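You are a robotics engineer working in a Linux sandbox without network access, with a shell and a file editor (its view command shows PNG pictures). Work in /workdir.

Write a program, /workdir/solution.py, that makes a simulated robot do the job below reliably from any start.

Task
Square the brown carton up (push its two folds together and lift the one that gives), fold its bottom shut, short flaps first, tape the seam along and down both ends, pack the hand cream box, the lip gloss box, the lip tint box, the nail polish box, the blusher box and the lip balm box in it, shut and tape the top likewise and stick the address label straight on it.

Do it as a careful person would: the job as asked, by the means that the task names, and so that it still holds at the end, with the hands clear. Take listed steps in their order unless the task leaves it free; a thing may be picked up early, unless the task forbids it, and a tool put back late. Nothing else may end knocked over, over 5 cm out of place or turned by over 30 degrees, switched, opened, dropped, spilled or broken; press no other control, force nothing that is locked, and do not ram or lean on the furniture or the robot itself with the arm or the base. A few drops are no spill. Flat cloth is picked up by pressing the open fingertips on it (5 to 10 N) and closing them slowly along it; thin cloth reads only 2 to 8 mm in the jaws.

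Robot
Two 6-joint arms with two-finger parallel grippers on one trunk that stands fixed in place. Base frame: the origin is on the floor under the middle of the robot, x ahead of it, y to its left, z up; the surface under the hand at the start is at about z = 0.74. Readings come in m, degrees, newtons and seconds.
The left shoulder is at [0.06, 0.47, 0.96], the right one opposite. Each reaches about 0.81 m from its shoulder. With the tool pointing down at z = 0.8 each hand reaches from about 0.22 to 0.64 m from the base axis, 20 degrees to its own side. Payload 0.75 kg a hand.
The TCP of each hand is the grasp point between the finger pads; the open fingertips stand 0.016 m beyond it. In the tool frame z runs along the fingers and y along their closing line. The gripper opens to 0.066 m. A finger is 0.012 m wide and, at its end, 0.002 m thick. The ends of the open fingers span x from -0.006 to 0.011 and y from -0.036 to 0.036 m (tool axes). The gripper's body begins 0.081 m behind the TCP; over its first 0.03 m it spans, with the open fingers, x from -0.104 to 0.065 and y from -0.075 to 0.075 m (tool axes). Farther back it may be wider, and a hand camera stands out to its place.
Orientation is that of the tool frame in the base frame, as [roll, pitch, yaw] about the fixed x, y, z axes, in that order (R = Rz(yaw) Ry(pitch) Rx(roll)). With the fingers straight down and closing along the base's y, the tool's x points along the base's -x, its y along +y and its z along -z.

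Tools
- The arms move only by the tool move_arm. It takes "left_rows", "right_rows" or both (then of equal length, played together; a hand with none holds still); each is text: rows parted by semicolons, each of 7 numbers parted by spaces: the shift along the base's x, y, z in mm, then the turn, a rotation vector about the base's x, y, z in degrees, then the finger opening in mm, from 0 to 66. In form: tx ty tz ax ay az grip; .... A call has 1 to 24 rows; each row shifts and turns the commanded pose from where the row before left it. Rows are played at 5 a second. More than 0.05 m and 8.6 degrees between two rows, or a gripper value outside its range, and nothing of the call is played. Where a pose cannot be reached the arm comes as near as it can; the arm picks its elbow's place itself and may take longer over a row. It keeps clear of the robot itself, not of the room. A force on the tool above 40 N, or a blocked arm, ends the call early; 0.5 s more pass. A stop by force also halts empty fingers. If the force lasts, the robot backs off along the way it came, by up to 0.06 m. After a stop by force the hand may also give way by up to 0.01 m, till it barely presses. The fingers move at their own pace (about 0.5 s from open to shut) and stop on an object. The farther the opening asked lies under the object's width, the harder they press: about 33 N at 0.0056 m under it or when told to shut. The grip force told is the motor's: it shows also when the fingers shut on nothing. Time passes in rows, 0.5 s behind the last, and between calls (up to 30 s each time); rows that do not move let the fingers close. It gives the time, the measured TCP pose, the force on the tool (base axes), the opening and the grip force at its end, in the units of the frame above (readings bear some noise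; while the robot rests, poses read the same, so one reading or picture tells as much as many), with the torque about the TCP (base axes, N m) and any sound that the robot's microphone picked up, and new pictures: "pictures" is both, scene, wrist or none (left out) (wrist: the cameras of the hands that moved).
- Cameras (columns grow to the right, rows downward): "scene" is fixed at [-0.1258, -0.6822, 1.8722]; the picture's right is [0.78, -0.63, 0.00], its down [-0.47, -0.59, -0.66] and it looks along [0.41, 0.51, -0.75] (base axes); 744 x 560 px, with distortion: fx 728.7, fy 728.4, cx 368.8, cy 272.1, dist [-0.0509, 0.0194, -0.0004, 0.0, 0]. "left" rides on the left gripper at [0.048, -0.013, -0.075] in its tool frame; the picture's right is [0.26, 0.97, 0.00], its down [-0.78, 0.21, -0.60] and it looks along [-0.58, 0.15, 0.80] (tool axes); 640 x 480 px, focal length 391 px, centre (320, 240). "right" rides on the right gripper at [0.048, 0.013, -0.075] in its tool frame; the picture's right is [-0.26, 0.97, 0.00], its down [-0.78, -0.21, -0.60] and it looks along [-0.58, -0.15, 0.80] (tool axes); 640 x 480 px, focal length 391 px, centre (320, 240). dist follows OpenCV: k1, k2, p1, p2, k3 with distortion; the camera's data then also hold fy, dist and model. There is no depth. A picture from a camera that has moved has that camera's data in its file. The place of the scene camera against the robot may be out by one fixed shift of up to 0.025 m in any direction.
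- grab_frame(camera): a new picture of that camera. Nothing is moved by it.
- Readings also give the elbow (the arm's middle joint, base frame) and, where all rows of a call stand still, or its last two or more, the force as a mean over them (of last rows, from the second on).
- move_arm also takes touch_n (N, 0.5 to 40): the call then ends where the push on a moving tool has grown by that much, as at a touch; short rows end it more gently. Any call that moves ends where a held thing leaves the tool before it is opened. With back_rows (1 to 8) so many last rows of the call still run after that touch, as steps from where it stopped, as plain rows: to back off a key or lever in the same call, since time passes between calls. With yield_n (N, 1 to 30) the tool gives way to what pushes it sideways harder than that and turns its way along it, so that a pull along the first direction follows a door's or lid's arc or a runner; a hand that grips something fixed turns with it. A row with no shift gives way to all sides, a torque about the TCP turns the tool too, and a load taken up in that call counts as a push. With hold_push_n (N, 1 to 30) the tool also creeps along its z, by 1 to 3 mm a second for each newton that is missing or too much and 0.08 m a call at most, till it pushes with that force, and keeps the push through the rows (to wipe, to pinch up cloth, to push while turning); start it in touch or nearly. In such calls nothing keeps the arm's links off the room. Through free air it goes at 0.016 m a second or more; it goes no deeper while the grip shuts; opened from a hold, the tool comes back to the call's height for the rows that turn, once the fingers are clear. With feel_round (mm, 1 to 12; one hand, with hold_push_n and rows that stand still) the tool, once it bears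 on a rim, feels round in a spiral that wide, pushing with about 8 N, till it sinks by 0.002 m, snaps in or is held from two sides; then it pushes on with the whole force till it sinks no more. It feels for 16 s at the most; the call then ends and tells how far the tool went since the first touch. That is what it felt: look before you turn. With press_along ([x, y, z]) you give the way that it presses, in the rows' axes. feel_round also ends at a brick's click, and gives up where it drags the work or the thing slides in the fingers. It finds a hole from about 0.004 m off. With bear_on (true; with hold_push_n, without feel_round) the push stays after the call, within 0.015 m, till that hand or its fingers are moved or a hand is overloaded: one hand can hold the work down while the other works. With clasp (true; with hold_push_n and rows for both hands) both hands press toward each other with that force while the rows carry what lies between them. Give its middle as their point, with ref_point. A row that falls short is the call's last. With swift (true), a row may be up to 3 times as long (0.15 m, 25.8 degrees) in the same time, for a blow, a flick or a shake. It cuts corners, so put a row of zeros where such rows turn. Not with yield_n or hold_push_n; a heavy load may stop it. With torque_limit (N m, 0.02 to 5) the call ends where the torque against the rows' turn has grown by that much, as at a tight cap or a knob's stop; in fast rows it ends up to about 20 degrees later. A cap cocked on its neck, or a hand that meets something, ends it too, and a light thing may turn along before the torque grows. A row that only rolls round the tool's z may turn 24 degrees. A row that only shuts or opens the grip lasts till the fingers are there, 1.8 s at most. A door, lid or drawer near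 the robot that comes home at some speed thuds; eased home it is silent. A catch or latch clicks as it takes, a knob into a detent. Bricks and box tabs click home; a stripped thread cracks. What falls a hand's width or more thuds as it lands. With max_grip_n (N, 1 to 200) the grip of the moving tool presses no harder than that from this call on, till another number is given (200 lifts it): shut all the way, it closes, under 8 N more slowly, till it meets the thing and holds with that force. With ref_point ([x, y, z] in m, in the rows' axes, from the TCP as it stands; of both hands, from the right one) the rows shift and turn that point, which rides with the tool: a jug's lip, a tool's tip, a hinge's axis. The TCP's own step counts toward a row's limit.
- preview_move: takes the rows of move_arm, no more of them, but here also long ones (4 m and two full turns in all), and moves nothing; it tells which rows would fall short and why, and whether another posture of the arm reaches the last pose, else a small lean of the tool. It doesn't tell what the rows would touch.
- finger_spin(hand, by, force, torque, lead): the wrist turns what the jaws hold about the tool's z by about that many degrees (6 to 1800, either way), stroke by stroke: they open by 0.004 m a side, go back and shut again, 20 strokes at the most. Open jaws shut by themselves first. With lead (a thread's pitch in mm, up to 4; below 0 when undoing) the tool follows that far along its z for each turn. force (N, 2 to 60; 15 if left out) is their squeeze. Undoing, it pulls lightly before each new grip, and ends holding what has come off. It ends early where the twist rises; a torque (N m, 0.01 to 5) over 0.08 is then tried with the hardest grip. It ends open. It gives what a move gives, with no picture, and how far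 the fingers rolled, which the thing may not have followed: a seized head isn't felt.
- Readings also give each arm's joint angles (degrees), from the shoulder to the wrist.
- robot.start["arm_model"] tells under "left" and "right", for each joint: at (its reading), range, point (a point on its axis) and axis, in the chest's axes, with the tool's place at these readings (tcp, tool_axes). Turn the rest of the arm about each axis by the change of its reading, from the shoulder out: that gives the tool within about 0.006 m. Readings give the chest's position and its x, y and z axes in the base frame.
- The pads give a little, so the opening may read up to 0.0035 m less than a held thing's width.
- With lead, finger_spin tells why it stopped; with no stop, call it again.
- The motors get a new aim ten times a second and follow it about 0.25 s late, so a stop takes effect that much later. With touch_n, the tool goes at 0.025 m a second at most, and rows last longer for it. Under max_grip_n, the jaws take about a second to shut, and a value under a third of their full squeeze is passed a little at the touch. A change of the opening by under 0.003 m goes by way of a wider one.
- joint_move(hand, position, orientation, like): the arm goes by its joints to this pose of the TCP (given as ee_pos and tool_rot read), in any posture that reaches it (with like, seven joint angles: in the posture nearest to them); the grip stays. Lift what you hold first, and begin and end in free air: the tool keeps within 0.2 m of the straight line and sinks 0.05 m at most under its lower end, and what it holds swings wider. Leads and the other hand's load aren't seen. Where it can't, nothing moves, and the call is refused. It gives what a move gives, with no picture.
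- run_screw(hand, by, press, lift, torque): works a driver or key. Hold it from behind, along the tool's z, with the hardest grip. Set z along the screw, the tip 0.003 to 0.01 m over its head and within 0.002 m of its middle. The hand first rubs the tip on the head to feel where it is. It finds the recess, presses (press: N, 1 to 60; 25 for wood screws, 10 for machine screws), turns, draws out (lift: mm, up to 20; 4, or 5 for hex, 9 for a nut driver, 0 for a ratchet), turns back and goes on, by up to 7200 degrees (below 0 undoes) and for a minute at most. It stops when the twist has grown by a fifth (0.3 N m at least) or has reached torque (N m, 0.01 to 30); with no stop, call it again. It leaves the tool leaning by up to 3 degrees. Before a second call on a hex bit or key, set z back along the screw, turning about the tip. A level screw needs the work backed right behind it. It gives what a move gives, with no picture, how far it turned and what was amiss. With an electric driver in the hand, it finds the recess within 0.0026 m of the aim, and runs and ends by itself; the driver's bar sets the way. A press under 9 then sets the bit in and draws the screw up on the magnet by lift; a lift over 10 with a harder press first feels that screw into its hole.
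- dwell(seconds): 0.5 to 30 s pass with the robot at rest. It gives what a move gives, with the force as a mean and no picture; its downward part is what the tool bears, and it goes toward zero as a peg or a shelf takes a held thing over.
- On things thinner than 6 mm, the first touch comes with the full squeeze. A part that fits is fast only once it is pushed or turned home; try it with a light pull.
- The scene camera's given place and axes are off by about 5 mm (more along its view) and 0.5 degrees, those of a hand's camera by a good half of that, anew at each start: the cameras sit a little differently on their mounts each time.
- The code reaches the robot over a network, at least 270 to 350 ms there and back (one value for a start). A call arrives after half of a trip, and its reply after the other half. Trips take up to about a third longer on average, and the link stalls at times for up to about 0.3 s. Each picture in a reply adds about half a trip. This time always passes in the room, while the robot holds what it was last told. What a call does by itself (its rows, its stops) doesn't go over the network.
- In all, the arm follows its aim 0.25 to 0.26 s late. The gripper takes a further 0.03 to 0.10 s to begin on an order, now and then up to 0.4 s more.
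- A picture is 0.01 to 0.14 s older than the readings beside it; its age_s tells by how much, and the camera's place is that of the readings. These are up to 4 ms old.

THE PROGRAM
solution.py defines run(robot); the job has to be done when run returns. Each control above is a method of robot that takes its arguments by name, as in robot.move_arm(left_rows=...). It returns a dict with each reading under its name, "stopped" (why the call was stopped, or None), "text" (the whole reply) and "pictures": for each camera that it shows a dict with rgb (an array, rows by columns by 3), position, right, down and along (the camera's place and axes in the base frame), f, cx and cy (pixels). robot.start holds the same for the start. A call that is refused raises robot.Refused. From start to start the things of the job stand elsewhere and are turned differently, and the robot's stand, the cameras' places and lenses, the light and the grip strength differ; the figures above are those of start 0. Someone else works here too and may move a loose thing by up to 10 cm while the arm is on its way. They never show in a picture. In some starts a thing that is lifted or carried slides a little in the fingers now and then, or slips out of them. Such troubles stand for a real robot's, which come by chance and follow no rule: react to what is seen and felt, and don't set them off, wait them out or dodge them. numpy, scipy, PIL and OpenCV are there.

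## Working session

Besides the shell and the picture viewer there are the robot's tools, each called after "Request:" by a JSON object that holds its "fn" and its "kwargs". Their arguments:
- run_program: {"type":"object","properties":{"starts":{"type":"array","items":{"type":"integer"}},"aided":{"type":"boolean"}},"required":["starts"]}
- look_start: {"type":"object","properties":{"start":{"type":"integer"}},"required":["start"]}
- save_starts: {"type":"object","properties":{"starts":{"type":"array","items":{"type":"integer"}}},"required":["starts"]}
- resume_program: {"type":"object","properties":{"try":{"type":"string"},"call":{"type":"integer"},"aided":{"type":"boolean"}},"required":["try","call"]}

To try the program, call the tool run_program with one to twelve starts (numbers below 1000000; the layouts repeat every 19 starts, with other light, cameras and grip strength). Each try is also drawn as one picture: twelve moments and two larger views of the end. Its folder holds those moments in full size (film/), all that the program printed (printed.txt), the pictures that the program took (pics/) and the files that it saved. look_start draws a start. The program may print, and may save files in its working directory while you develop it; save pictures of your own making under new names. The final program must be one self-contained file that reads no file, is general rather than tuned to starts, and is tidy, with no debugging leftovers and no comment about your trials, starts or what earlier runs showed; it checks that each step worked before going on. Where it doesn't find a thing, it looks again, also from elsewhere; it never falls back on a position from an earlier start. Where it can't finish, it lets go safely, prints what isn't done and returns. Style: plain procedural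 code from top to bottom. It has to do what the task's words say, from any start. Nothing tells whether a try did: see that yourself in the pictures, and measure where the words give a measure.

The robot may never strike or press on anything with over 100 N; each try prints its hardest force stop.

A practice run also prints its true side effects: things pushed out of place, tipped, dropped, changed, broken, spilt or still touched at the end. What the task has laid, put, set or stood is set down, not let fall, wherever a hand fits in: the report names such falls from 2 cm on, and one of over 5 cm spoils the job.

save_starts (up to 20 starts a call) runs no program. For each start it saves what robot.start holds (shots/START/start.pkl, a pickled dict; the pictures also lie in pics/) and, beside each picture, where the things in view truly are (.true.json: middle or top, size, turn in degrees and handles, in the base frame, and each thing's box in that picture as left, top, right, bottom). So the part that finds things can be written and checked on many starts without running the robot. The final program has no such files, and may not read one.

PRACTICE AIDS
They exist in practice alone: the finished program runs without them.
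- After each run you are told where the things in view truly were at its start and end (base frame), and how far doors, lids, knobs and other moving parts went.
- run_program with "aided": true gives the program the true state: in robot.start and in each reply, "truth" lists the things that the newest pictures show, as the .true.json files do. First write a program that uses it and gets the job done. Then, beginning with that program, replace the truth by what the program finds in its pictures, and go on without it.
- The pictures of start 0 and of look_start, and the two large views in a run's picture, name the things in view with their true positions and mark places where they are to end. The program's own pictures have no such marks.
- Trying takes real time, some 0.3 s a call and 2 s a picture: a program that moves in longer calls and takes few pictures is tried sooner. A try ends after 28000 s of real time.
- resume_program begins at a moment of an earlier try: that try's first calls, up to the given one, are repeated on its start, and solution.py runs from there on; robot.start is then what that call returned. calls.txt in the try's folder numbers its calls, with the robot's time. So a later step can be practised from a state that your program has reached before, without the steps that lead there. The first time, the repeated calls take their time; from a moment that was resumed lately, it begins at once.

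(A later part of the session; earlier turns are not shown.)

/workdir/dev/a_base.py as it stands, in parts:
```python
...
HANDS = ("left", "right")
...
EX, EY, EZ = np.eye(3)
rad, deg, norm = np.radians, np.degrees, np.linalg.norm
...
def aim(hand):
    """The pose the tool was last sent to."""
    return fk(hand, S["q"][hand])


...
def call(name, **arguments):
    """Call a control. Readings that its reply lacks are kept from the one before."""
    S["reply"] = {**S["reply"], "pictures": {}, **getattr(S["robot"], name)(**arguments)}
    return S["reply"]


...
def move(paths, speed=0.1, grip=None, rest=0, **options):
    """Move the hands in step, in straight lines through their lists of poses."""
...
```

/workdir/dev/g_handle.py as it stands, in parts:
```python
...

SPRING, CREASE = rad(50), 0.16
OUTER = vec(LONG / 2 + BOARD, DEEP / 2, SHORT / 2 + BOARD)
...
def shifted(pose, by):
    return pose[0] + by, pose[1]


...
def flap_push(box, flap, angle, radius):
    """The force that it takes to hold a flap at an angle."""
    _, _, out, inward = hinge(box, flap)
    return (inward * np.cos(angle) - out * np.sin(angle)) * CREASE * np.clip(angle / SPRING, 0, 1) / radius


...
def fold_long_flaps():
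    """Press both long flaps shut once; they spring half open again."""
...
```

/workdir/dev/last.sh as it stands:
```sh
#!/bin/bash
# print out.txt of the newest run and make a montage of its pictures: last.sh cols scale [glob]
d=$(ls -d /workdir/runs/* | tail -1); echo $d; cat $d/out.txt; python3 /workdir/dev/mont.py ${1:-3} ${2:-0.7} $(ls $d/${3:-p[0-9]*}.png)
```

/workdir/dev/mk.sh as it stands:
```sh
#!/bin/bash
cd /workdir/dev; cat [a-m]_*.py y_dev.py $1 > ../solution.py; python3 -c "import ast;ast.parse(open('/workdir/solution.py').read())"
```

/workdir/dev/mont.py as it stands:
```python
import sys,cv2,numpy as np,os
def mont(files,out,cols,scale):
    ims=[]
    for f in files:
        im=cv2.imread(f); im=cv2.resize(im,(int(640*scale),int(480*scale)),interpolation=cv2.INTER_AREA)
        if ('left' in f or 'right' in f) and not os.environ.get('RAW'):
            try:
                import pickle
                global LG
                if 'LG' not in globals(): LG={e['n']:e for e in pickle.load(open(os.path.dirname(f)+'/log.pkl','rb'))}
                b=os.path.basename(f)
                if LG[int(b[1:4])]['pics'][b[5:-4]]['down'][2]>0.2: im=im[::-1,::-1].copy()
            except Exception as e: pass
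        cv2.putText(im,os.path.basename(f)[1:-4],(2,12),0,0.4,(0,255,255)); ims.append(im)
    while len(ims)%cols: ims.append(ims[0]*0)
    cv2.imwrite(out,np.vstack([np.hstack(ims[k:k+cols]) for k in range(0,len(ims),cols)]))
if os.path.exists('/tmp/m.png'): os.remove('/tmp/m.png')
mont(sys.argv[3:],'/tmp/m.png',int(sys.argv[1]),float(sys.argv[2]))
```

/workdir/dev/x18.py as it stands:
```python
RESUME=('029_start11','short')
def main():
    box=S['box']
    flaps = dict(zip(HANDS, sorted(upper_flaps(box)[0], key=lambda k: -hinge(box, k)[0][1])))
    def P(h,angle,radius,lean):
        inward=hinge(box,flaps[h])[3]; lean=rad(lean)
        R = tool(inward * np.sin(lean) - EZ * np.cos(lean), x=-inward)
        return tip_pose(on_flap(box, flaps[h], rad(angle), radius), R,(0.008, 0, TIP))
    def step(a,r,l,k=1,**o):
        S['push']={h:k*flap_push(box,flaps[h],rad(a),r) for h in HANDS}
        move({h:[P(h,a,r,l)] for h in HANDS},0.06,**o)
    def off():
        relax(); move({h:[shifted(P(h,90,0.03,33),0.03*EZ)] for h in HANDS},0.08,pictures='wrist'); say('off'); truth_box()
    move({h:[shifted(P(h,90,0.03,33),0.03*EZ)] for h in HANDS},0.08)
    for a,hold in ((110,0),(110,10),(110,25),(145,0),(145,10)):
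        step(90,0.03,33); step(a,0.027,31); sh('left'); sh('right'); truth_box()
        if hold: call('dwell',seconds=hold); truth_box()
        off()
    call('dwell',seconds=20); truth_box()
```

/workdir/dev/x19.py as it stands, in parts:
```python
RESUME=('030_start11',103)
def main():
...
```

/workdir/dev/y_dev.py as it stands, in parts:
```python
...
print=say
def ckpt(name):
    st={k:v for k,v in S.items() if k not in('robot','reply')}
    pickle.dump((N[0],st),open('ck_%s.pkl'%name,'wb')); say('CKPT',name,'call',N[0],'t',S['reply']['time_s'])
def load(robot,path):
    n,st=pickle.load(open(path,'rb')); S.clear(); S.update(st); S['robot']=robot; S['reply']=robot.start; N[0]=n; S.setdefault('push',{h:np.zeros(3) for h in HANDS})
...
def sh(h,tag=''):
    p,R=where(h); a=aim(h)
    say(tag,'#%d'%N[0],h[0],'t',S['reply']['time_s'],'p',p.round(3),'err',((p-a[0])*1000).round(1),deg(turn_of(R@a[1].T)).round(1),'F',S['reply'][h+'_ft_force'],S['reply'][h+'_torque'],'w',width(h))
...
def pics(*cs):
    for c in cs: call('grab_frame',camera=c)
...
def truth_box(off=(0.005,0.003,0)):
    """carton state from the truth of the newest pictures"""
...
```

Request:
{"fn": "resume_program", "kwargs": {"try": "030_start11", "call": 103, "aided": true}}

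```text
start 11: the program ran to its end; ended at 286 s after 9 calls; force stops 0; side effects: none; picture: runs/031_start11/film.png
truly, at the start (base frame, m): brown carton middle [0.466, 0.104, 0.742], turned -91.0 degrees; hand cream box middle [0.587, 0.385, 0.762], turned -92.0 degrees; brown carton inside top [0.424, 0.105, 0.813], turned -91.0 degrees; lip gloss box middle [0.589, 0.46, 0.758], turned -92.0 degrees; lip tint box middle [0.445, 0.313, 0.759], turned -92.0 degrees; nail polish box middle [0.585, 0.31, 0.762], turned -92.0 degrees; blusher box middle [0.447, 0.388, 0.757], turned -92.0 degrees; lip balm box middle [0.449, 0.463, 0.758], turned -92.0 degrees; address label middle [0.441, -0.398, 0.82], turned -84.0 degrees; brown carton back bottom flap middle [0.379, -0.034, 0.751], turned to 0.0 degrees (shut 90.0, open 0.0); brown carton front bottom flap middle [0.382, 0.106, 0.742], turned to 0.0 degrees (shut 90.0, open 0.0); brown carton right bottom flap middle [0.382, -0.064, 0.744], turned to -0.0 degrees (shut 90.0, open 0.0); brown carton left bottom flap middle [0.387, 0.136, 0.748], turned to 0.0 degrees (shut 90.0, open 0.0); brown carton back wall middle [0.463, -0.036, 0.751], turned to 178.0 degrees (shut 90.0, open 0.0); brown carton right wall middle [0.462, -0.067, 0.744], turned to 2.0 degrees (shut 90.0, open 0.0); brown carton left wall middle [0.467, 0.134, 0.748], turned to 2.0 degrees (shut 90.0, open 0.0)
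truly, at the end (base frame, m): brown carton middle [0.292, 0.042, 0.859], turned -85.0 degrees; hand cream box middle [0.587, 0.385, 0.762], turned -92.0 degrees; brown carton inside top [0.364, 0.048, 0.901], turned -85.0 degrees; lip gloss box middle [0.589, 0.46, 0.758], turned -92.0 degrees; lip tint box middle [0.445, 0.313, 0.759], turned -92.0 degrees; nail polish box middle [0.585, 0.31, 0.762], turned -92.0 degrees; blusher box middle [0.447, 0.388, 0.757], turned -92.0 degrees; lip balm box middle [0.449, 0.463, 0.758], turned -92.0 degrees; address label middle [0.441, -0.398, 0.82], turned -84.0 degrees; brown carton back bottom flap middle [0.431, 0.051, 0.942], turned to 8.2 degrees (shut 90.0, open 0.0); brown carton front bottom flap middle [0.297, 0.042, 0.943], turned to 6.8 degrees (shut 90.0, open 0.0); brown carton right bottom flap middle [0.37, -0.019, 0.907], turned to 83.9 degrees (shut 90.0, open 0.0); brown carton left bottom flap middle [0.358, 0.113, 0.907], turned to 83.7 degrees (shut 90.0, open 0.0); brown carton back wall middle [0.436, 0.052, 0.859], turned to 91.1 degrees (shut 90.0, open 0.0); brown carton right wall middle [0.373, -0.055, 0.859], turned to 88.9 degrees (shut 90.0, open 0.0); brown carton left wall middle [0.355, 0.148, 0.859], turned to 88.9 degrees (shut 90.0, open 0.0)
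truly, parts that move: brown carton back bottom flap turns from 90 (shut) to 0 (open) degrees: 0 at the start, -0.9 to 24.1 on the way, 8.2 at the end; brown carton front bottom flap turns from 90 (shut) to 0 (open) degrees: 0 at the start, 0 to 22.5 on the way, 6.8 at the end; brown carton right bottom flap turns from 90 (shut) to 0 (open) degrees: -0 at the start, -0 to 139.4 on the way, 83.9 at the end; brown carton left bottom flap turns from 90 (shut) to 0 (open) degrees: 0 at the start, 0 to 139.1 on the way, 83.7 at the end; brown carton back wall turns from 90 (shut) to 0 (open) degrees: 178 at the start, 91 to 178 on the way, 91.1 at the end; brown carton right wall turns from 90 (shut) to 0 (open) degrees: 2 at the start, 2 to 89 on the way, 88.9 at the end; brown carton left wall turns from 90 (shut) to 0 (open) degrees: 2 at the start, 2 to 89 on the way, 88.9 at the end; brown carton right top flap turns from 90 (shut) to 0 (open) degrees: 0 at the start, 0 to 0 on the way, 0 at the end
```

```bash
cd /workdir/dev; ./last.sh 3 0.7 | cut -c1-200
```

```text
/workdir/runs/031_start11
 #106 l t 278.6 p [0.5   0.056 0.978] err [-0.9  0.2  3.7] [-0.2 -0.5 -0. ] F [1.3, -0.7, 4.1] [0.18, 0.14, -0.19] w 0.0
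 #106 r t 278.6 p [0.306 0.041 0.977] err [ 0.2 -0.5  3.5] [ 0.4 -0.4 -0.3] F [0.2, 0.4, 4.1] [-0.34, 0.08, 0.1] w 0.0
   box [0.404 0.049 0.859] X [-0.01 -1.   -0.  ] Y [ 0.  0. -1.] shear 88 flaps [ 0. 84. -1. 84.  0.  0. -0.  0.] rms 0.6
 #107 l t 279.9 p [0.489 0.058 0.971] err [ 2.6  2.2 -5.3] [0.1 0.1 0.2] F [17.3, -9.7, 0.3] [0.18, 0.13, -0.22] w 0.0
 #107 r t 279.9 p [0.318 0.042 0.978] err [-2.1  0.5  2.3] [ 0.2 -0.2  0.1] F [-7.6, -9.5, -1.5] [0.22, -0.25, -0.04] w 0.0
   box [0.402 0.05  0.859] X [ 0.02 -1.   -0.  ] Y [ 0.  0. -1.] shear 87 flaps [ 1. 84.  2. 84.  0.  0. -0.  0.] rms 0.6
 #108 l t 281.1 p [0.477 0.063 0.97 ] err [ 9.8  7.5 -1.8] [-0.3 -0.5  1.3] F [18.9, -8.8, -0.1] [0.24, 0.04, -0.15] w 0.0
 #108 r t 281.1 p [0.328 0.045 0.974] err [-12.3   3.8   3.4] [0.3 0.1 1.2] F [-11.1, -9.9, -0.6] [0.06, -0.14, 0.02] w 0.0
   box [0.402 0.049 0.859] X [ 0.05 -1.   -0.  ] Y [ 0.  0. -1.] shear 88 flaps [10. 84. 11. 84.  0.  0. -0.  0.] rms 0.6
 #109 l t 282.4 p [0.468 0.07  0.959] err [18.9 14.7  2.2] [-0.2 -1.   2.7] F [19.5, -5.6, 3.0] [0.15, 0.01, -0.13] w 0.0
 #109 r t 282.4 p [0.333 0.052 0.96 ] err [-24.5  11.1   4.4] [0.2 0.3 2.5] F [-14.1, -9.3, 2.8] [-0.36, 0.15, 0.21] w 0.0
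   box [0.401 0.049 0.859] X [ 0.04 -1.   -0.  ] Y [ 0.  0. -1.] shear 89 flaps [22. 85. 24. 84.  0.  0. -0.  0.] rms 0.5
   box [0.369 0.05  0.859] X [ 0.09 -1.   -0.  ] Y [-0. -0. -1.] shear 89 flaps [ 7. 84.  8. 84.  0.  0. -0.  0.] rms 0.7
   box [0.369 0.05  0.859] X [ 0.09 -1.   -0.  ] Y [-0. -0. -1.] shear 89 flaps [ 7. 84.  8. 84.  0.  0. -0.  0.] rms 0.7
CKPT end call 112 t 284.8
```

```bash
cd /workdir/dev; python3 - <<'EOF'
s=open('x18.py').read()
s=s.replace("RESUME=('029_start11','short')","RESUME=('030_start11',103)")
a=s.index("    move({h:[shifted(P(h,90,0.03,33),0.03*EZ)] for h in HANDS},0.08)\n    for a,hold")
s=s[:a]+'''    for l,hold in ((24,5),(20,5)):
        step(90,0.028,33); step(130,0.025,30); step(175-l,0.021,l); sh('left'); sh('right'); truth_box()
        if hold: call('dwell',seconds=hold); truth_box()
        pics('scene'); step(130,0.025,30)
        off()
    ckpt('short')
    move({h:[shifted(aim(h),-0.08*aim(h)[1][:,2])] for h in HANDS})
    fold_long_flaps()
'''
open('x18.py','w').write(s)
s=open('g_handle.py').read()
s=s.replace("return (inward * np.cos(angle) - out * np.sin(angle)) * CREASE * np.clip(angle / SPRING, 0, 1) / radius",
"moment = CREASE[flap % 2] * np.clip(2 * angle / SPRING, 0, 1)\n    return (inward * np.cos(angle) - out * np.sin(angle)) * moment / radius").replace("SPRING, CREASE = rad(50), 0.16","SPRING, CREASE = rad(50), (0.24, 0.16)")
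open('g_handle.py','w').write(s)
EOF
./mk.sh x18.py; WHY=2 timeout 100 python3 mock.py | grep -v '   box'
```

```text
off
off
CKPT short call 117 t 25.2
CKPT end call 128 t 53.5
```

Request:
{"fn": "resume_program", "kwargs": {"try": "030_start11", "call": 103, "aided": true}}

```text
start 11: the program ran to its end; ended at 329 s after 25 calls; force stops 0; side effects: none; picture: runs/032_start11/film.png
truly, at the start (base frame, m): brown carton middle [0.466, 0.104, 0.742], turned -91.0 degrees; hand cream box middle [0.587, 0.385, 0.762], turned -92.0 degrees; brown carton inside top [0.424, 0.105, 0.813], turned -91.0 degrees; lip gloss box middle [0.589, 0.46, 0.758], turned -92.0 degrees; lip tint box middle [0.445, 0.313, 0.759], turned -92.0 degrees; nail polish box middle [0.585, 0.31, 0.762], turned -92.0 degrees; blusher box middle [0.447, 0.388, 0.757], turned -92.0 degrees; lip balm box middle [0.449, 0.463, 0.758], turned -92.0 degrees; address label middle [0.441, -0.398, 0.82], turned -84.0 degrees; brown carton back bottom flap middle [0.379, -0.034, 0.751], turned to 0.0 degrees (shut 90.0, open 0.0); brown carton front bottom flap middle [0.382, 0.106, 0.742], turned to 0.0 degrees (shut 90.0, open 0.0); brown carton right bottom flap middle [0.382, -0.064, 0.744], turned to -0.0 degrees (shut 90.0, open 0.0); brown carton left bottom flap middle [0.387, 0.136, 0.748], turned to 0.0 degrees (shut 90.0, open 0.0); brown carton back wall middle [0.463, -0.036, 0.751], turned to 178.0 degrees (shut 90.0, open 0.0); brown carton right wall middle [0.462, -0.067, 0.744], turned to 2.0 degrees (shut 90.0, open 0.0); brown carton left wall middle [0.467, 0.134, 0.748], turned to 2.0 degrees (shut 90.0, open 0.0)
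truly, at the end (base frame, m): brown carton middle [0.326, 0.038, 0.859], turned -87.0 degrees; hand cream box middle [0.587, 0.385, 0.762], turned -92.0 degrees; brown carton inside top [0.398, 0.041, 0.901], turned -87.0 degrees; lip gloss box middle [0.589, 0.46, 0.758], turned -92.0 degrees; lip tint box middle [0.445, 0.313, 0.759], turned -92.0 degrees; nail polish box middle [0.585, 0.31, 0.762], turned -92.0 degrees; blusher box middle [0.447, 0.388, 0.757], turned -92.0 degrees; lip balm box middle [0.449, 0.463, 0.758], turned -92.0 degrees; address label middle [0.441, -0.398, 0.82], turned -84.0 degrees; brown carton front bottom flap middle [0.353, 0.039, 0.93], turned to 49.9 degrees (shut 90.0, open 0.0); brown carton back bottom flap middle [0.441, 0.039, 0.929], turned to 53.0 degrees (shut 90.0, open 0.0); brown carton left bottom flap middle [0.394, 0.105, 0.903], turned to 90.2 degrees (shut 90.0, open 0.0); brown carton right bottom flap middle [0.402, -0.027, 0.903], turned to 91.1 degrees (shut 90.0, open 0.0); brown carton back wall middle [0.47, 0.04, 0.859], turned to 91.8 degrees (shut 90.0, open 0.0); brown carton left wall middle [0.394, 0.141, 0.859], turned to 88.2 degrees (shut 90.0, open 0.0); brown carton right wall middle [0.403, -0.063, 0.859], turned to 88.2 degrees (shut 90.0, open 0.0)
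truly, parts that move: brown carton back bottom flap turns from 90 (shut) to 0 (open) degrees: 0 at the start, -1.1 to 90.4 on the way, 53 at the end; brown carton front bottom flap turns from 90 (shut) to 0 (open) degrees: 0 at the start, 0 to 85.6 on the way, 49.9 at the end; brown carton right bottom flap turns from 90 (shut) to 0 (open) degrees: -0 at the start, -0 to 150.8 on the way, 91.1 at the end; brown carton left bottom flap turns from 90 (shut) to 0 (open) degrees: 0 at the start, 0 to 149.1 on the way, 90.2 at the end; brown carton back wall turns from 90 (shut) to 0 (open) degrees: 178 at the start, 91.8 to 178 on the way, 91.8 at the end; brown carton right wall turns from 90 (shut) to 0 (open) degrees: 2 at the start, 2 to 88.2 on the way, 88.2 at the end; brown carton left wall turns from 90 (shut) to 0 (open) degrees: 2 at the start, 2 to 88.2 on the way, 88.2 at the end; brown carton right top flap turns from 90 (shut) to 0 (open) degrees: 0 at the start, 0 to 0 on the way, 0 at the end
```

```bash
cd /workdir/dev; ./last.sh 3 0.7 | cut -c1-200
```

```text
/workdir/runs/032_start11
 #106 l t 275.3 p [0.404 0.137 0.906] err [-0.1 -0.5  2.9] [-0.4 -0.1 -0.2] F [-7.2, -3.3, 1.7] [-0.3, -0.17, 0.14] w 0.0
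 #106 r t 275.3 p [ 0.406 -0.04   0.906] err [1.2 1.1 2.2] [ 0.6 -0.  -0.3] F [-7.4, -0.2, 2.0] [0.32, -0.16, -0.15] w 0.0
   box [0.402 0.047 0.859] X [-0.01 -1.   -0.  ] Y [-0.  0. -1.] shear 86 flaps [  0. 146.  -1. 146.   0.   0.   0.  -0.] rms 0.7
   box [0.402 0.047 0.859] X [-0.01 -1.   -0.  ] Y [-0.  0. -1.] shear 86 flaps [  0. 146.  -1. 146.   0.   0.   0.  -0.] rms 0.6
off
   box [0.404 0.046 0.859] X [-0.02 -1.   -0.  ] Y [-0.  0. -1.] shear 87 flaps [ 0. 95. -1. 94.  0.  0.  0. -0.] rms 0.7
 #113 l t 289.1 p [0.406 0.137 0.909] err [ 1.7 -0.4  6.6] [-0.9 -0.6 -0.2] F [-6.5, -3.0, 3.0] [-0.34, -0.28, 0.12] w 0.0
 #113 r t 289.1 p [ 0.408 -0.042  0.904] err [ 3.6 -0.7  0.8] [ 0.5  0.6 -1.3] F [-6.5, -0.8, 0.8] [0.55, 0.16, -0.18] w 0.0
   box [0.402 0.045 0.859] X [-0.02 -1.   -0.  ] Y [-0.  0. -1.] shear 87 flaps [  0. 151.  -1. 149.   0.   0.   0.  -0.] rms 0.6
   box [0.402 0.045 0.859] X [-0.02 -1.   -0.  ] Y [-0.  0. -1.] shear 87 flaps [  0. 151.  -1. 149.   0.   0.   0.  -0.] rms 0.7
off
   box [0.403 0.045 0.859] X [-0.02 -1.    0.  ] Y [ 0. -0. -1.] shear 87 flaps [ 0. 91. -1. 90.  0.  0.  1. -0.] rms 0.6
CKPT short call 117 t 298.5
 #120 l t 306.3 p [0.501 0.055 0.979] err [ 0.1 -0.9  4.3] [-0.2 -0.5 -0.1] F [1.0, 0.4, 4.6] [0.18, 0.13, -0.15] w 0.0
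 #120 r t 306.3 p [0.304 0.042 0.977] err [-1.1  1.2  4.1] [ 0.5 -0.2  0.1] F [0.8, 2.0, 5.2] [-0.34, 0.09, 0.1] w 0.0
   box [0.403 0.045 0.859] X [-0.02 -1.   -0.  ] Y [-0.  0. -1.] shear 87 flaps [ 0. 91. -1. 90.  1.  0.  1. -0.] rms 0.6
 #121 l t 307.6 p [0.489 0.057 0.972] err [ 2.7  1.3 -5. ] [ 0.1 -0.2  0.3] F [18.0, -10.2, 0.4] [0.21, 0.11, -0.17] w 0.0
 #121 r t 307.6 p [0.319 0.04  0.977] err [-1.5 -0.7  1.7] [ 0.2 -0.1  0.3] F [-7.0, -10.7, -1.0] [0.0, -0.08, 0.05] w 0.0
   box [0.402 0.045 0.859] X [ 0.01 -1.   -0.  ] Y [-0. -0. -1.] shear 87 flaps [ 1. 91.  2. 90.  1.  0.  1. -0.] rms 0.7
 #122 l t 309.0 p [0.475 0.062 0.971] err [ 7.6  6.  -0.5] [-0.1 -0.4  1.1] F [20.0, -8.3, 1.3] [0.21, 0.02, -0.14] w 0.0
 #122 r t 309.0 p [0.331 0.045 0.973] err [-8.3  3.6  2.1] [-0.  -0.   0.9] F [-10.1, -7.8, 2.2] [-0.15, 0.01, 0.11] w 0.0
   box [0.403 0.043 0.859] X [ 0.04 -1.   -0.  ] Y [-0.  0. -1.] shear 87 flaps [13. 91. 15. 90.  1.  0.  1. -0.] rms 0.5
 #123 l t 310.2 p [0.459 0.064 0.958] err [10.3  8.3  1.8] [-0.2 -0.6  1.3] F [16.1, -6.0, 3.6] [0.15, 0.05, -0.15] w 0.0
 #123 r t 310.2 p [0.343 0.048 0.958] err [-14.9   6.7   2.6] [ 0.2 -0.1  1.6] F [-13.0, -8.2, 3.6] [-0.26, 0.15, 0.22] w 0.0
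   box [0.403 0.043 0.859] X [ 0.04 -1.   -0.  ] Y [-0.  0. -1.] shear 87 flaps [31. 91. 37. 90.  1.  0.  1. -0.] rms 0.5
 #124 l t 311.5 p [0.448 0.062 0.941] err [8.1 5.7 4.8] [-0.2 -0.5  1.2] F [12.7, -5.9, 4.6] [0.13, 0.08, -0.13] w 0.0
 #124 r t 311.5 p [0.357 0.048 0.943] err [-9.2  6.7  7.2] [ 0.6 -0.7  1.5] F [-5.3, 0.8, 7.8] [-0.21, 0.08, 0.21] w 0.0
   box [0.403 0.043 0.859] X [ 0.04 -1.   -0.  ] Y [-0.  0. -1.] shear 87 flaps [58. 91. 63. 90.  1.  0.  1. -0.] rms 0.6
 #125 l t 312.7 p [0.444 0.06  0.924] err [4.6 4.1 4.9] [-0.  -0.2  0.6] F [1.9, 0.4, 9.0] [0.05, 0.12, -0.19] w 0.0
 #125 r t 312.7 p [0.363 0.045 0.926] err [-4.   4.   8.7] [ 1.  -0.7  0.6] F [1.0, 4.2, 11.2] [-0.2, 0.11, 0.14] w 0.0
   box [0.404 0.043 0.859] X [ 0.04 -1.   -0.  ] Y [-0.  0. -1.] shear 88 flaps [81. 91. 87. 90.  1.  0.  1. -0.] rms 0.7
   box [0.403 0.042 0.859] X [ 0.04 -1.   -0.  ] Y [ 0.  0. -1.] shear 88 flaps [86. 91. 90. 90.  1.  0.  0. -0.] rms 0.6
   box [0.403 0.042 0.859] X [ 0.04 -1.    0.  ] Y [ 0. -0. -1.] shear 88 flaps [50. 91. 53. 90.  1.  0.  0. -0.] rms 0.7
CKPT end call 128 t 328.4
```

```bash
cd /workdir/dev; sed -i 's/(0.24, 0.16)/(0.32, 0.16)/' g_handle.py; ls /workdir/runs/; ls /workdir/runs/018*/ /workdir/runs/019*/ /workdir/runs/02[01]*/; cat x11.py x12.py x13.py; ls /tmp/*.png
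```

```text
002_start1
003_start0
004_start0
005_start11
005_start2
006_start11
007_start11
008_start11
009_start11
010_start11
011_start11
012_start11
013_start11
014_start11
015_start11
016_start11
017_start11
018_start11
019_start11
020_start11
021_start11
022_start11
023_start11
024_start11
025_start11
026_start11
027_start11
028_start11
029_start11
030_start11
031_start11
032_start11
/workdir/runs/018_start11/:
calls.txt
ck_end.pkl
film
film.png
log.pkl
out.txt
p016_right.png
p017_right.png
p018_right.png
p019_right.png
p020_right.png
p022_right.png
p023_right.png
p026_left.png
p027_left.png
pics
printed.txt
solution.py

/workdir/runs/019_start11/:
calls.txt
ck_end.pkl
ck_lift.pkl
ck_up.pkl
film
film.png
log.pkl
out.txt
p017_right.png
p019_right.png
p020_right.png
p020_scene.png
p022_right.png
p024_right.png
p024_scene.png
p025_left.png
pics
printed.txt
solution.py

/workdir/runs/020_start11/:
calls.txt
ck_end.pkl
film
film.png
log.pkl
out.txt
pics
printed.txt
solution.py

/workdir/runs/021_start11/:
calls.txt
ck_end.pkl
ck_laid.pkl
ck_over.pkl
film
film.png
log.pkl
out.txt
p027_left.png
p027_right.png
p030_left.png
p032_left.png
p034_left.png
p036_left.png
p038_left.png
p040_left.png
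p042_left.png
p043_scene.png
pics
printed.txt
solution.py
RESUME=('007_start11','cal')
def main():
    g=vec(0.467,-0.253,0.774); Rg=rot_z(rad(5.5))
    R=tool(-EZ,x=-Rg[:,0]); p=g+Rg@vec(-0.042,-0.017,-0.003)
    swing({'right':[ik('right',p+0.10*EZ,R,S['q']['right'])]},grip={'right':0.05})
    go('right',p,R,0.06,rest=2,pictures='wrist'); sh('right'); tg('red tape gun')
    set_grip('right',0,rest=3); sh('right'); say(S['reply']['right_grip_force'])
    go('right',p+0.03*EZ,R,0.03,rest=3,pictures='wrist'); sh('right'); tg('red tape gun')
    go('right',p+0.12*EZ,R,0.06,rest=3,pictures='both'); sh('right'); tg('red tape gun')
    ckpt('lift')
    call('dwell',seconds=3); pics('right'); tg('red tape gun')
    R2=tool(heading(rad(50)),x=EZ)
    q=ik('right',vec(0.48,-0.06,1.02),R2,S['q']['right']); say(deg(q),deg(S['q']['right']))
    swing({'right':[ik('right',p+0.26*EZ,R,S['q']['right']),q]},rest=2,pictures='both'); sh('right'); tg('red tape gun')
    ckpt('up')
    look('left',vec(0.55,0.17,0.97),vec(0.48,-0.05,0.88)); tg('red tape gun')
RESUME=('019_start11','up')
t=rad(38); GR=np.column_stack([vec(-np.cos(t),0,np.sin(t)),EY,vec(-np.sin(t),0,-np.cos(t))]); GP=vec(-0.044,0.016,0.029)
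ROLLER=vec(0.147,-0.047,0)
def gun(c,d,tv,phi):
    """tool pose with the roller centre at c, contact direction d, travel tv"""
    phi=rad(phi); x=d*np.cos(phi)+tv*np.sin(phi); y=d*np.sin(phi)-tv*np.cos(phi); Rg=np.column_stack([x,y,np.cross(x,y)])
    R=Rg@GR.T
    return c-Rg@ROLLER-R@GP,R
def main():
    tv=heading(rad(125)); a=vec(0.52,-0.085,0.753+0.012)
    u=unit(vec(0.46,-0.03,0)-vec(0.53,0.17,0))
    RL=tool(u*np.sin(rad(25))-EZ*np.cos(rad(25)),x=-u)
    ql=ik('left',*tip_pose(vec(0.53,0.17,0.82),RL),S['q']['left'])
    path=[gun(a+0.06*EZ,-EZ,tv,-10),gun(a+0.14*tv,-EZ,tv,-10)]
    qr=posture_for('right',path); say(deg(qr),deg(ql))
    swing({'left':[ql],'right':[qr]},rest=2,pictures='wrist'); tg('red tape gun'); say(aim('right')[0]+aim('right')[1]@GP)
    S['push']['left']=-8*EZ
    move({'left':[tip_pose(vec(0.53,0.17,0.749),RL)]},0.05)
    move({'right':[gun(a+0.012*EZ,-EZ,tv,-10)]},0.05,rest=2); pics('left'); sh('right'); tg('red tape gun')
    ckpt('over')
    S['push']['right']=-5*EZ
    move({'right':[gun(a,-EZ,tv,-10)]},0.02,rest=2); pics('left'); sh('right'); tg('red tape gun'); extra()
    for s in (0.02,0.05,0.09,0.13):
        move({'right':[gun(a+s*tv,-EZ,tv,-10)]},0.03,rest=1); pics('left'); sh('right'); tg('red tape gun'); extra()
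    ckpt('laid')
    S['push']['right']=0*EZ
    move({'right':[gun(a+s*tv+0.05*EZ,-EZ,tv,-10)]},0.03,rest=1); pics('left','scene'); sh('right'); tg('red tape gun'); extra(); tr()
RESUME=('021_start11',43)
t=rad(38); GR=np.column_stack([vec(-np.cos(t),0,np.sin(t)),EY,vec(-np.sin(t),0,-np.cos(t))]); GP=vec(-0.044,0.016,0.029)
ROLLER=vec(0.147,-0.047,0)
def gun(c,d,tv,phi):
    """tool pose with the roller centre at c, contact direction d, travel tv"""
    phi=rad(phi); x=d*np.cos(phi)+tv*np.sin(phi); y=d*np.sin(phi)-tv*np.cos(phi); Rg=np.column_stack([x,y,np.cross(x,y)])
    R=Rg@GR.T
    return c-Rg@ROLLER-R@GP,R


def main():
    tv=heading(rad(125)); a=vec(0.49,-0.07,0.753+0.012)
    S['push']['left']=0*EZ; p,R=aim('left'); go('left',p+0.10*EZ)
    S['push']['right']=4*EZ
    move({'right':[gun(a+0.03*EZ,-EZ,tv,-10)]},0.08)
    look('left',vec(0.54,0.09,0.89),vec(0.475,-0.05,0.76),floor=0.79)
    for phi in (-10,36):
        swing({'right':[ik('right',*gun(a+0.06*EZ,-EZ,tv,phi),S['q']['right'])]})
        move({'right':[gun(a+0.03*EZ,-EZ,tv,phi)]},0.08,rest=2); gs('free %d'%phi)
        S['push']['right']=-10*EZ
        move({'right':[gun(a,-EZ,tv,phi)]},0.02,rest=5); pics('left'); gs('press')
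        move({'right':[gun(a+0.04*tv,-EZ,tv,phi)]},0.03,rest=1); pics('left'); gs('drag')
        S['push']['right']=4*EZ
        move({'right':[gun(a+0.04*tv+0.04*EZ,-EZ,tv,phi)]},0.03,rest=1); pics('left'); gs('lift')
/tmp/a.png
/tmp/b.png
/tmp/m.png
/tmp/m0.png
/tmp/m12.png
/tmp/m18.png
/tmp/m6.png
```

```bash
cd /workdir/dev; python3 mont.py 3 0.9 /workdir/runs/018*/p01[678]_right.png /workdir/runs/019*/p025_left.png /workdir/runs/022*/p*_left.png | tail -1; ls /workdir/runs/022*/
```

```text
calls.txt
ck_end.pkl
film
film.png
log.pkl
out.txt
p046_left.png
p050_left.png
p052_left.png
p054_left.png
p058_left.png
p060_left.png
p062_left.png
pics
printed.txt
solution.py
```

View /tmp/m.png

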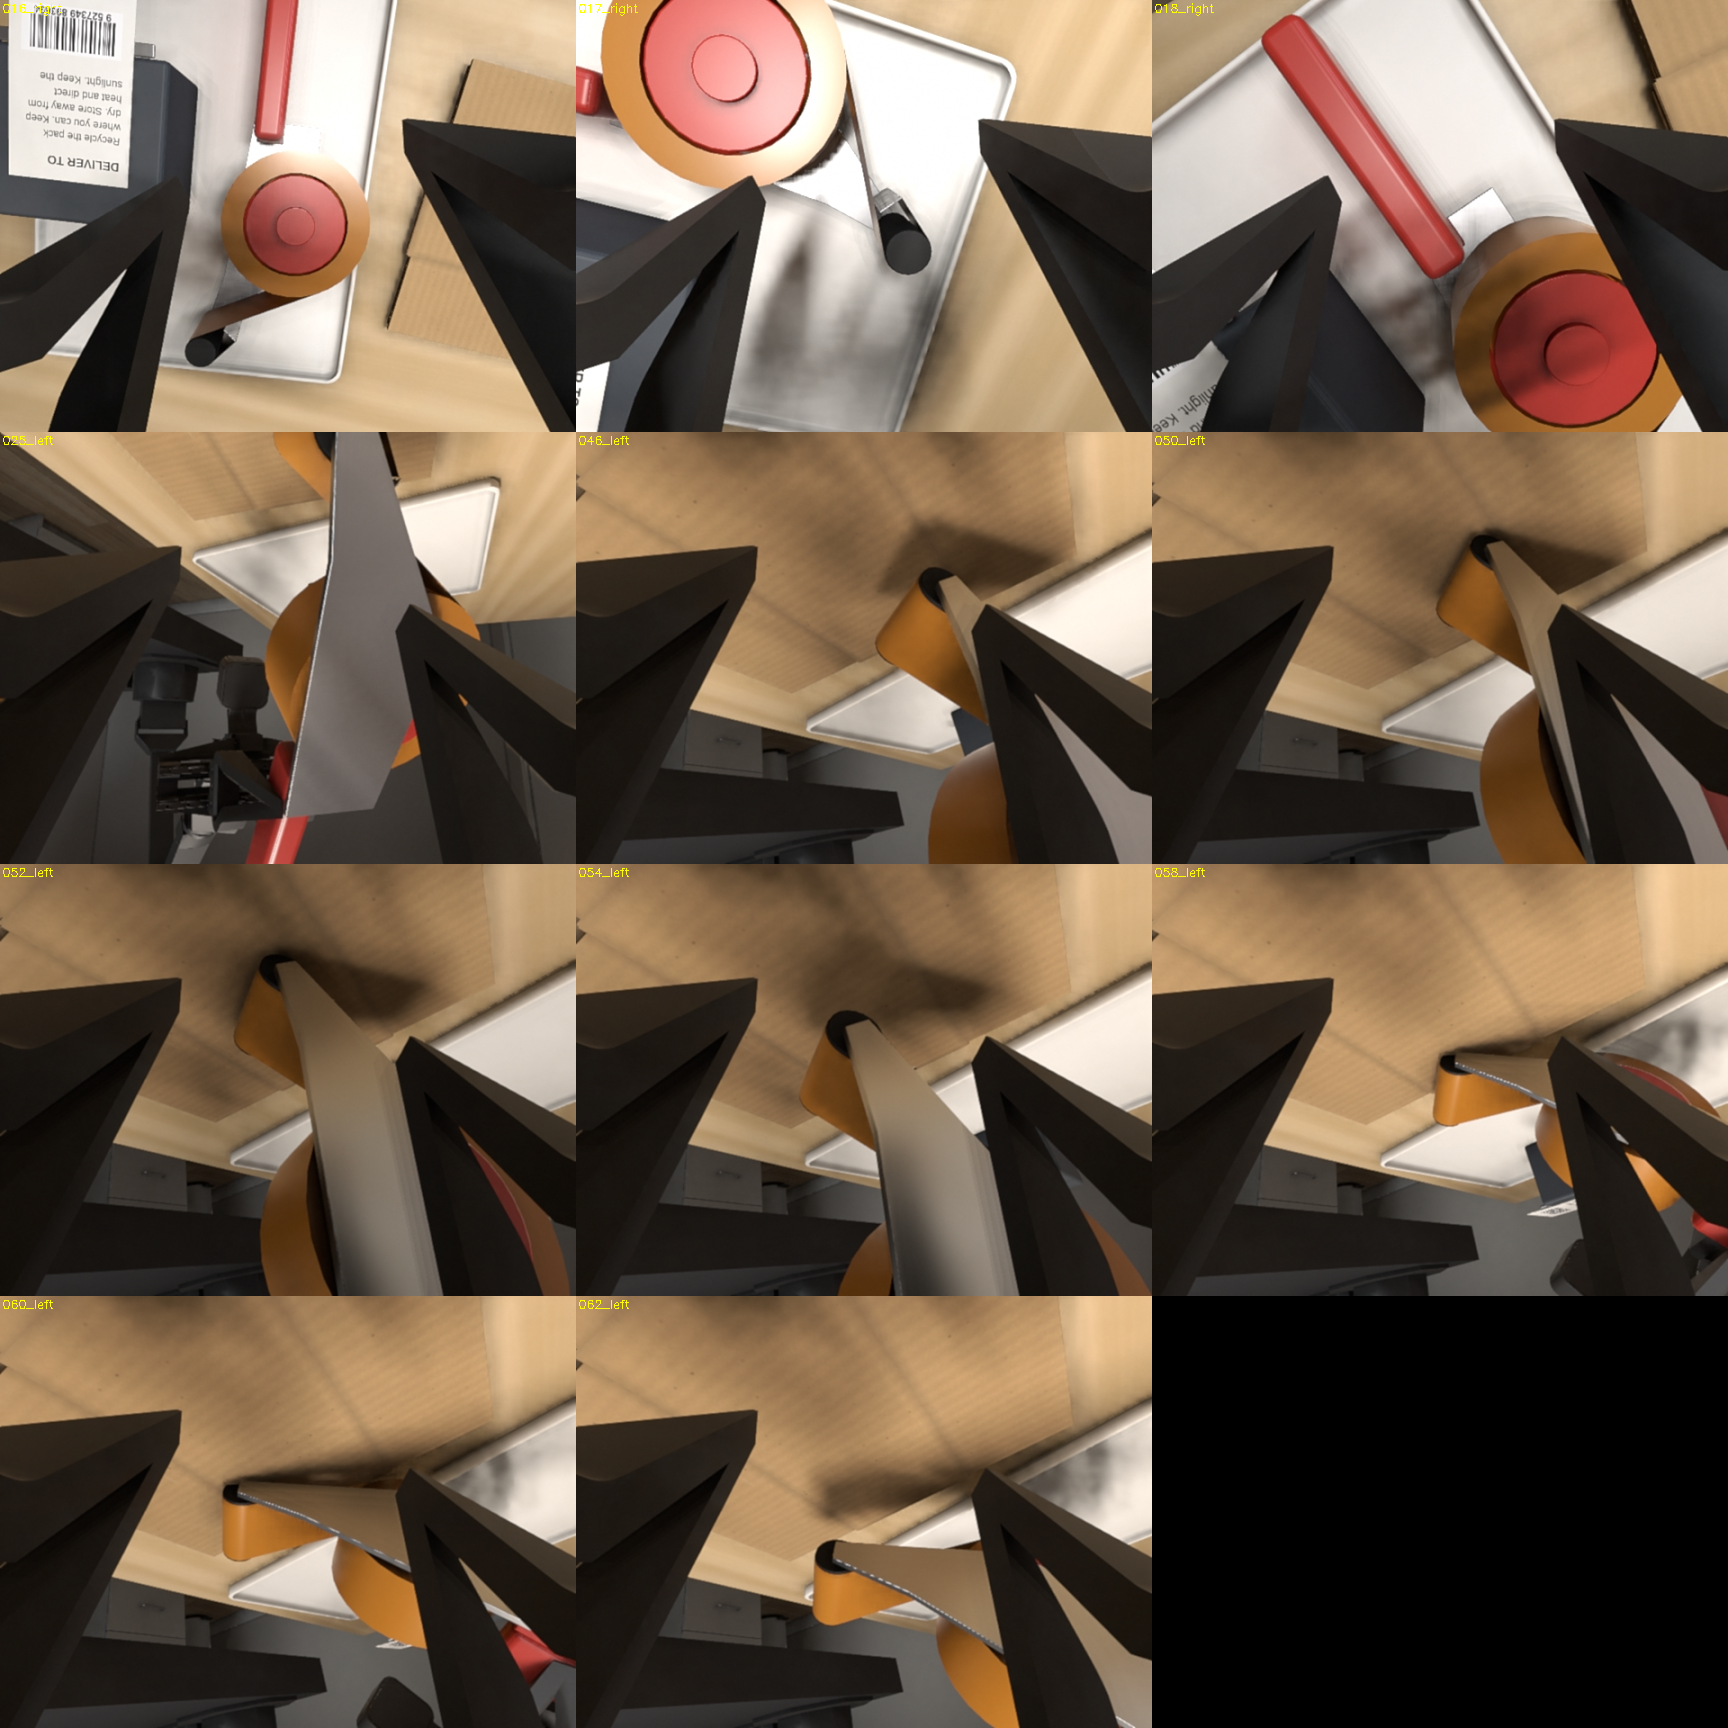

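```bash
cd /workdir/dev; python3 mont.py 3 0.8 /workdir/runs/019*/p0{17,19,20,24}_right.png /workdir/runs/019*/p024_scene.png /workdir/runs/021*/p027_right.png | tail -1; cat /workdir/runs/019*/out.txt | cut -c1-220; python3 - <<'EOF'
import json,glob
for s in range(19):
    T={}
    for f in glob.glob('/workdir/shots/%d/pics/*.true.json'%s):
        for t in json.load(open(f))['things']: T[t['name']]=t
    print(s,*['%s %s %s |'%(k.split()[-1],T[k]['centre'][:2],T[k]['yaw']) if k in T else '- |' for k in ('red tape gun','label feeder','white tool tray','white goods tray','brown carton')])
EOF
```

```text
 #17 r t 57.1 p [ 0.428 -0.274  0.772] err [0.7 0.3 1. ] [-0.  -0.1  0.3] F [1.6, 1.3, 4.5] [-0.19, 0.26, 0.01] w 0.05
    red tape gun {'centre': [0.462, -0.255, 0.774], 'yaw': 6.0, 'tilt': 0, 'foot_top_z': [0.745, 0.803], 'handles': [[0.371, -0.282, 0.774]]}
 #18 r t 59.1 p [ 0.428 -0.274  0.772] err [ 0.7 -0.1  0.5] [-0.  -0.2  0.4] F [4.4, 2.4, 7.2] [-0.23, 0.42, -0.02] w 0.0217
33.3
 #19 r t 61.6 p [ 0.424 -0.275  0.795] err [-2.6 -1.4 -6.1] [-0.4  0.7  0.3] F [0.0, 0.3, -11.5] [-0.01, -0.08, -0.04] w 0.0217
    red tape gun {'centre': [0.46, -0.256, 0.791], 'yaw': 5.0, 'tilt': 7, 'foot_top_z': [0.743, 0.839], 'handles': [[0.369, -0.282, 0.803]]}
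 #20 r t 64.9 p [ 0.425 -0.274  0.884] err [-1.5  0.1 -6.8] [-0.5  1.   0.3] F [2.6, 0.4, -11.3] [-0.03, -0.15, 0.08] w 0.0217
    red tape gun {'centre': [0.458, -0.256, 0.854], 'yaw': 5.0, 'tilt': 36, 'foot_top_z': [0.739, 0.969], 'handles': [[0.385, -0.28, 0.91]]}
CKPT lift call 20 t 64.9
    red tape gun {'centre': [0.459, -0.256, 0.855], 'yaw': 5.0, 'tilt': 37, 'foot_top_z': [0.739, 0.972], 'handles': [[0.386, -0.279, 0.912]]}
[ 41.39    21.1357 110.2569 167.102   42.1199   9.6399] [28.1228 17.8914 99.1764 -0.     62.9323 22.6228]
 #24 r t 77.6 p [ 0.479 -0.06   1.015] err [-0.9 -0.2 -5.3] [-0.5  0.8  0.1] F [1.0, 0.3, -0.2] [0.05, -0.07, 0.13] w 0.0217
    red tape gun {'centre': [0.505, -0.05, 0.971], 'yaw': 51.0, 'tilt': 128, 'foot_top_z': [0.832, 1.111], 'handles': [[0.456, -0.085, 1.045]]}
CKPT up call 24 t 77.6
    red tape gun {'centre': [0.505, -0.051, 0.969], 'yaw': 51.0, 'tilt': 128, 'foot_top_z': [0.829, 1.108], 'handles': [[0.455, -0.085, 1.043]]}
CKPT end call 25 t 83.3
0 - | - | - | - | carton [0.471, 0.068] -121.0 |
1 - | - | - | tray [0.566, 0.33] -95.0 | carton [0.473, 0.07] -108.0 |
2 - | - | - | - | carton [0.419, 0.042] -94.0 |
3 - | - | - | - | - |
4 - | - | - | tray [0.543, 0.35] 89.0 | carton [0.468, 0.092] -93.0 |
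5 - | - | - | - | carton [0.442, 0.069] -114.0 |
6 - | - | - | tray [0.463, 0.429] -89.0 | carton [0.393, 0.153] -88.0 |
7 - | - | - | tray [0.442, 0.328] -91.0 | carton [0.417, 0.077] -114.0 |
8 - | - | - | tray [0.438, 0.23] -90.0 | carton [0.43, -0.02] -89.0 |
9 - | - | - | tray [0.386, 0.313] 1.0 | carton [0.388, -0.032] 1.0 |
10 - | - | - | tray [0.438, 0.23] -90.0 | - |
11 - | - | - | - | carton [0.466, 0.104] -91.0 |
12 gun [0.492, -0.218] 2.0 | - | - | - | - |
13 gun [0.419, -0.191] 0.0 | - | - | - | - |
14 - | - | - | - | carton [0.387, 0.043] -108.0 |
15 - | - | - | - | carton [0.404, 0.085] -85.0 |
16 - | - | - | - | carton [0.353, 0.156] -98.0 |
17 - | - | - | tray [0.478, 0.344] -89.0 | - |
18 - | - | - | - | carton [0.37, 0.109] -92.0 |
```

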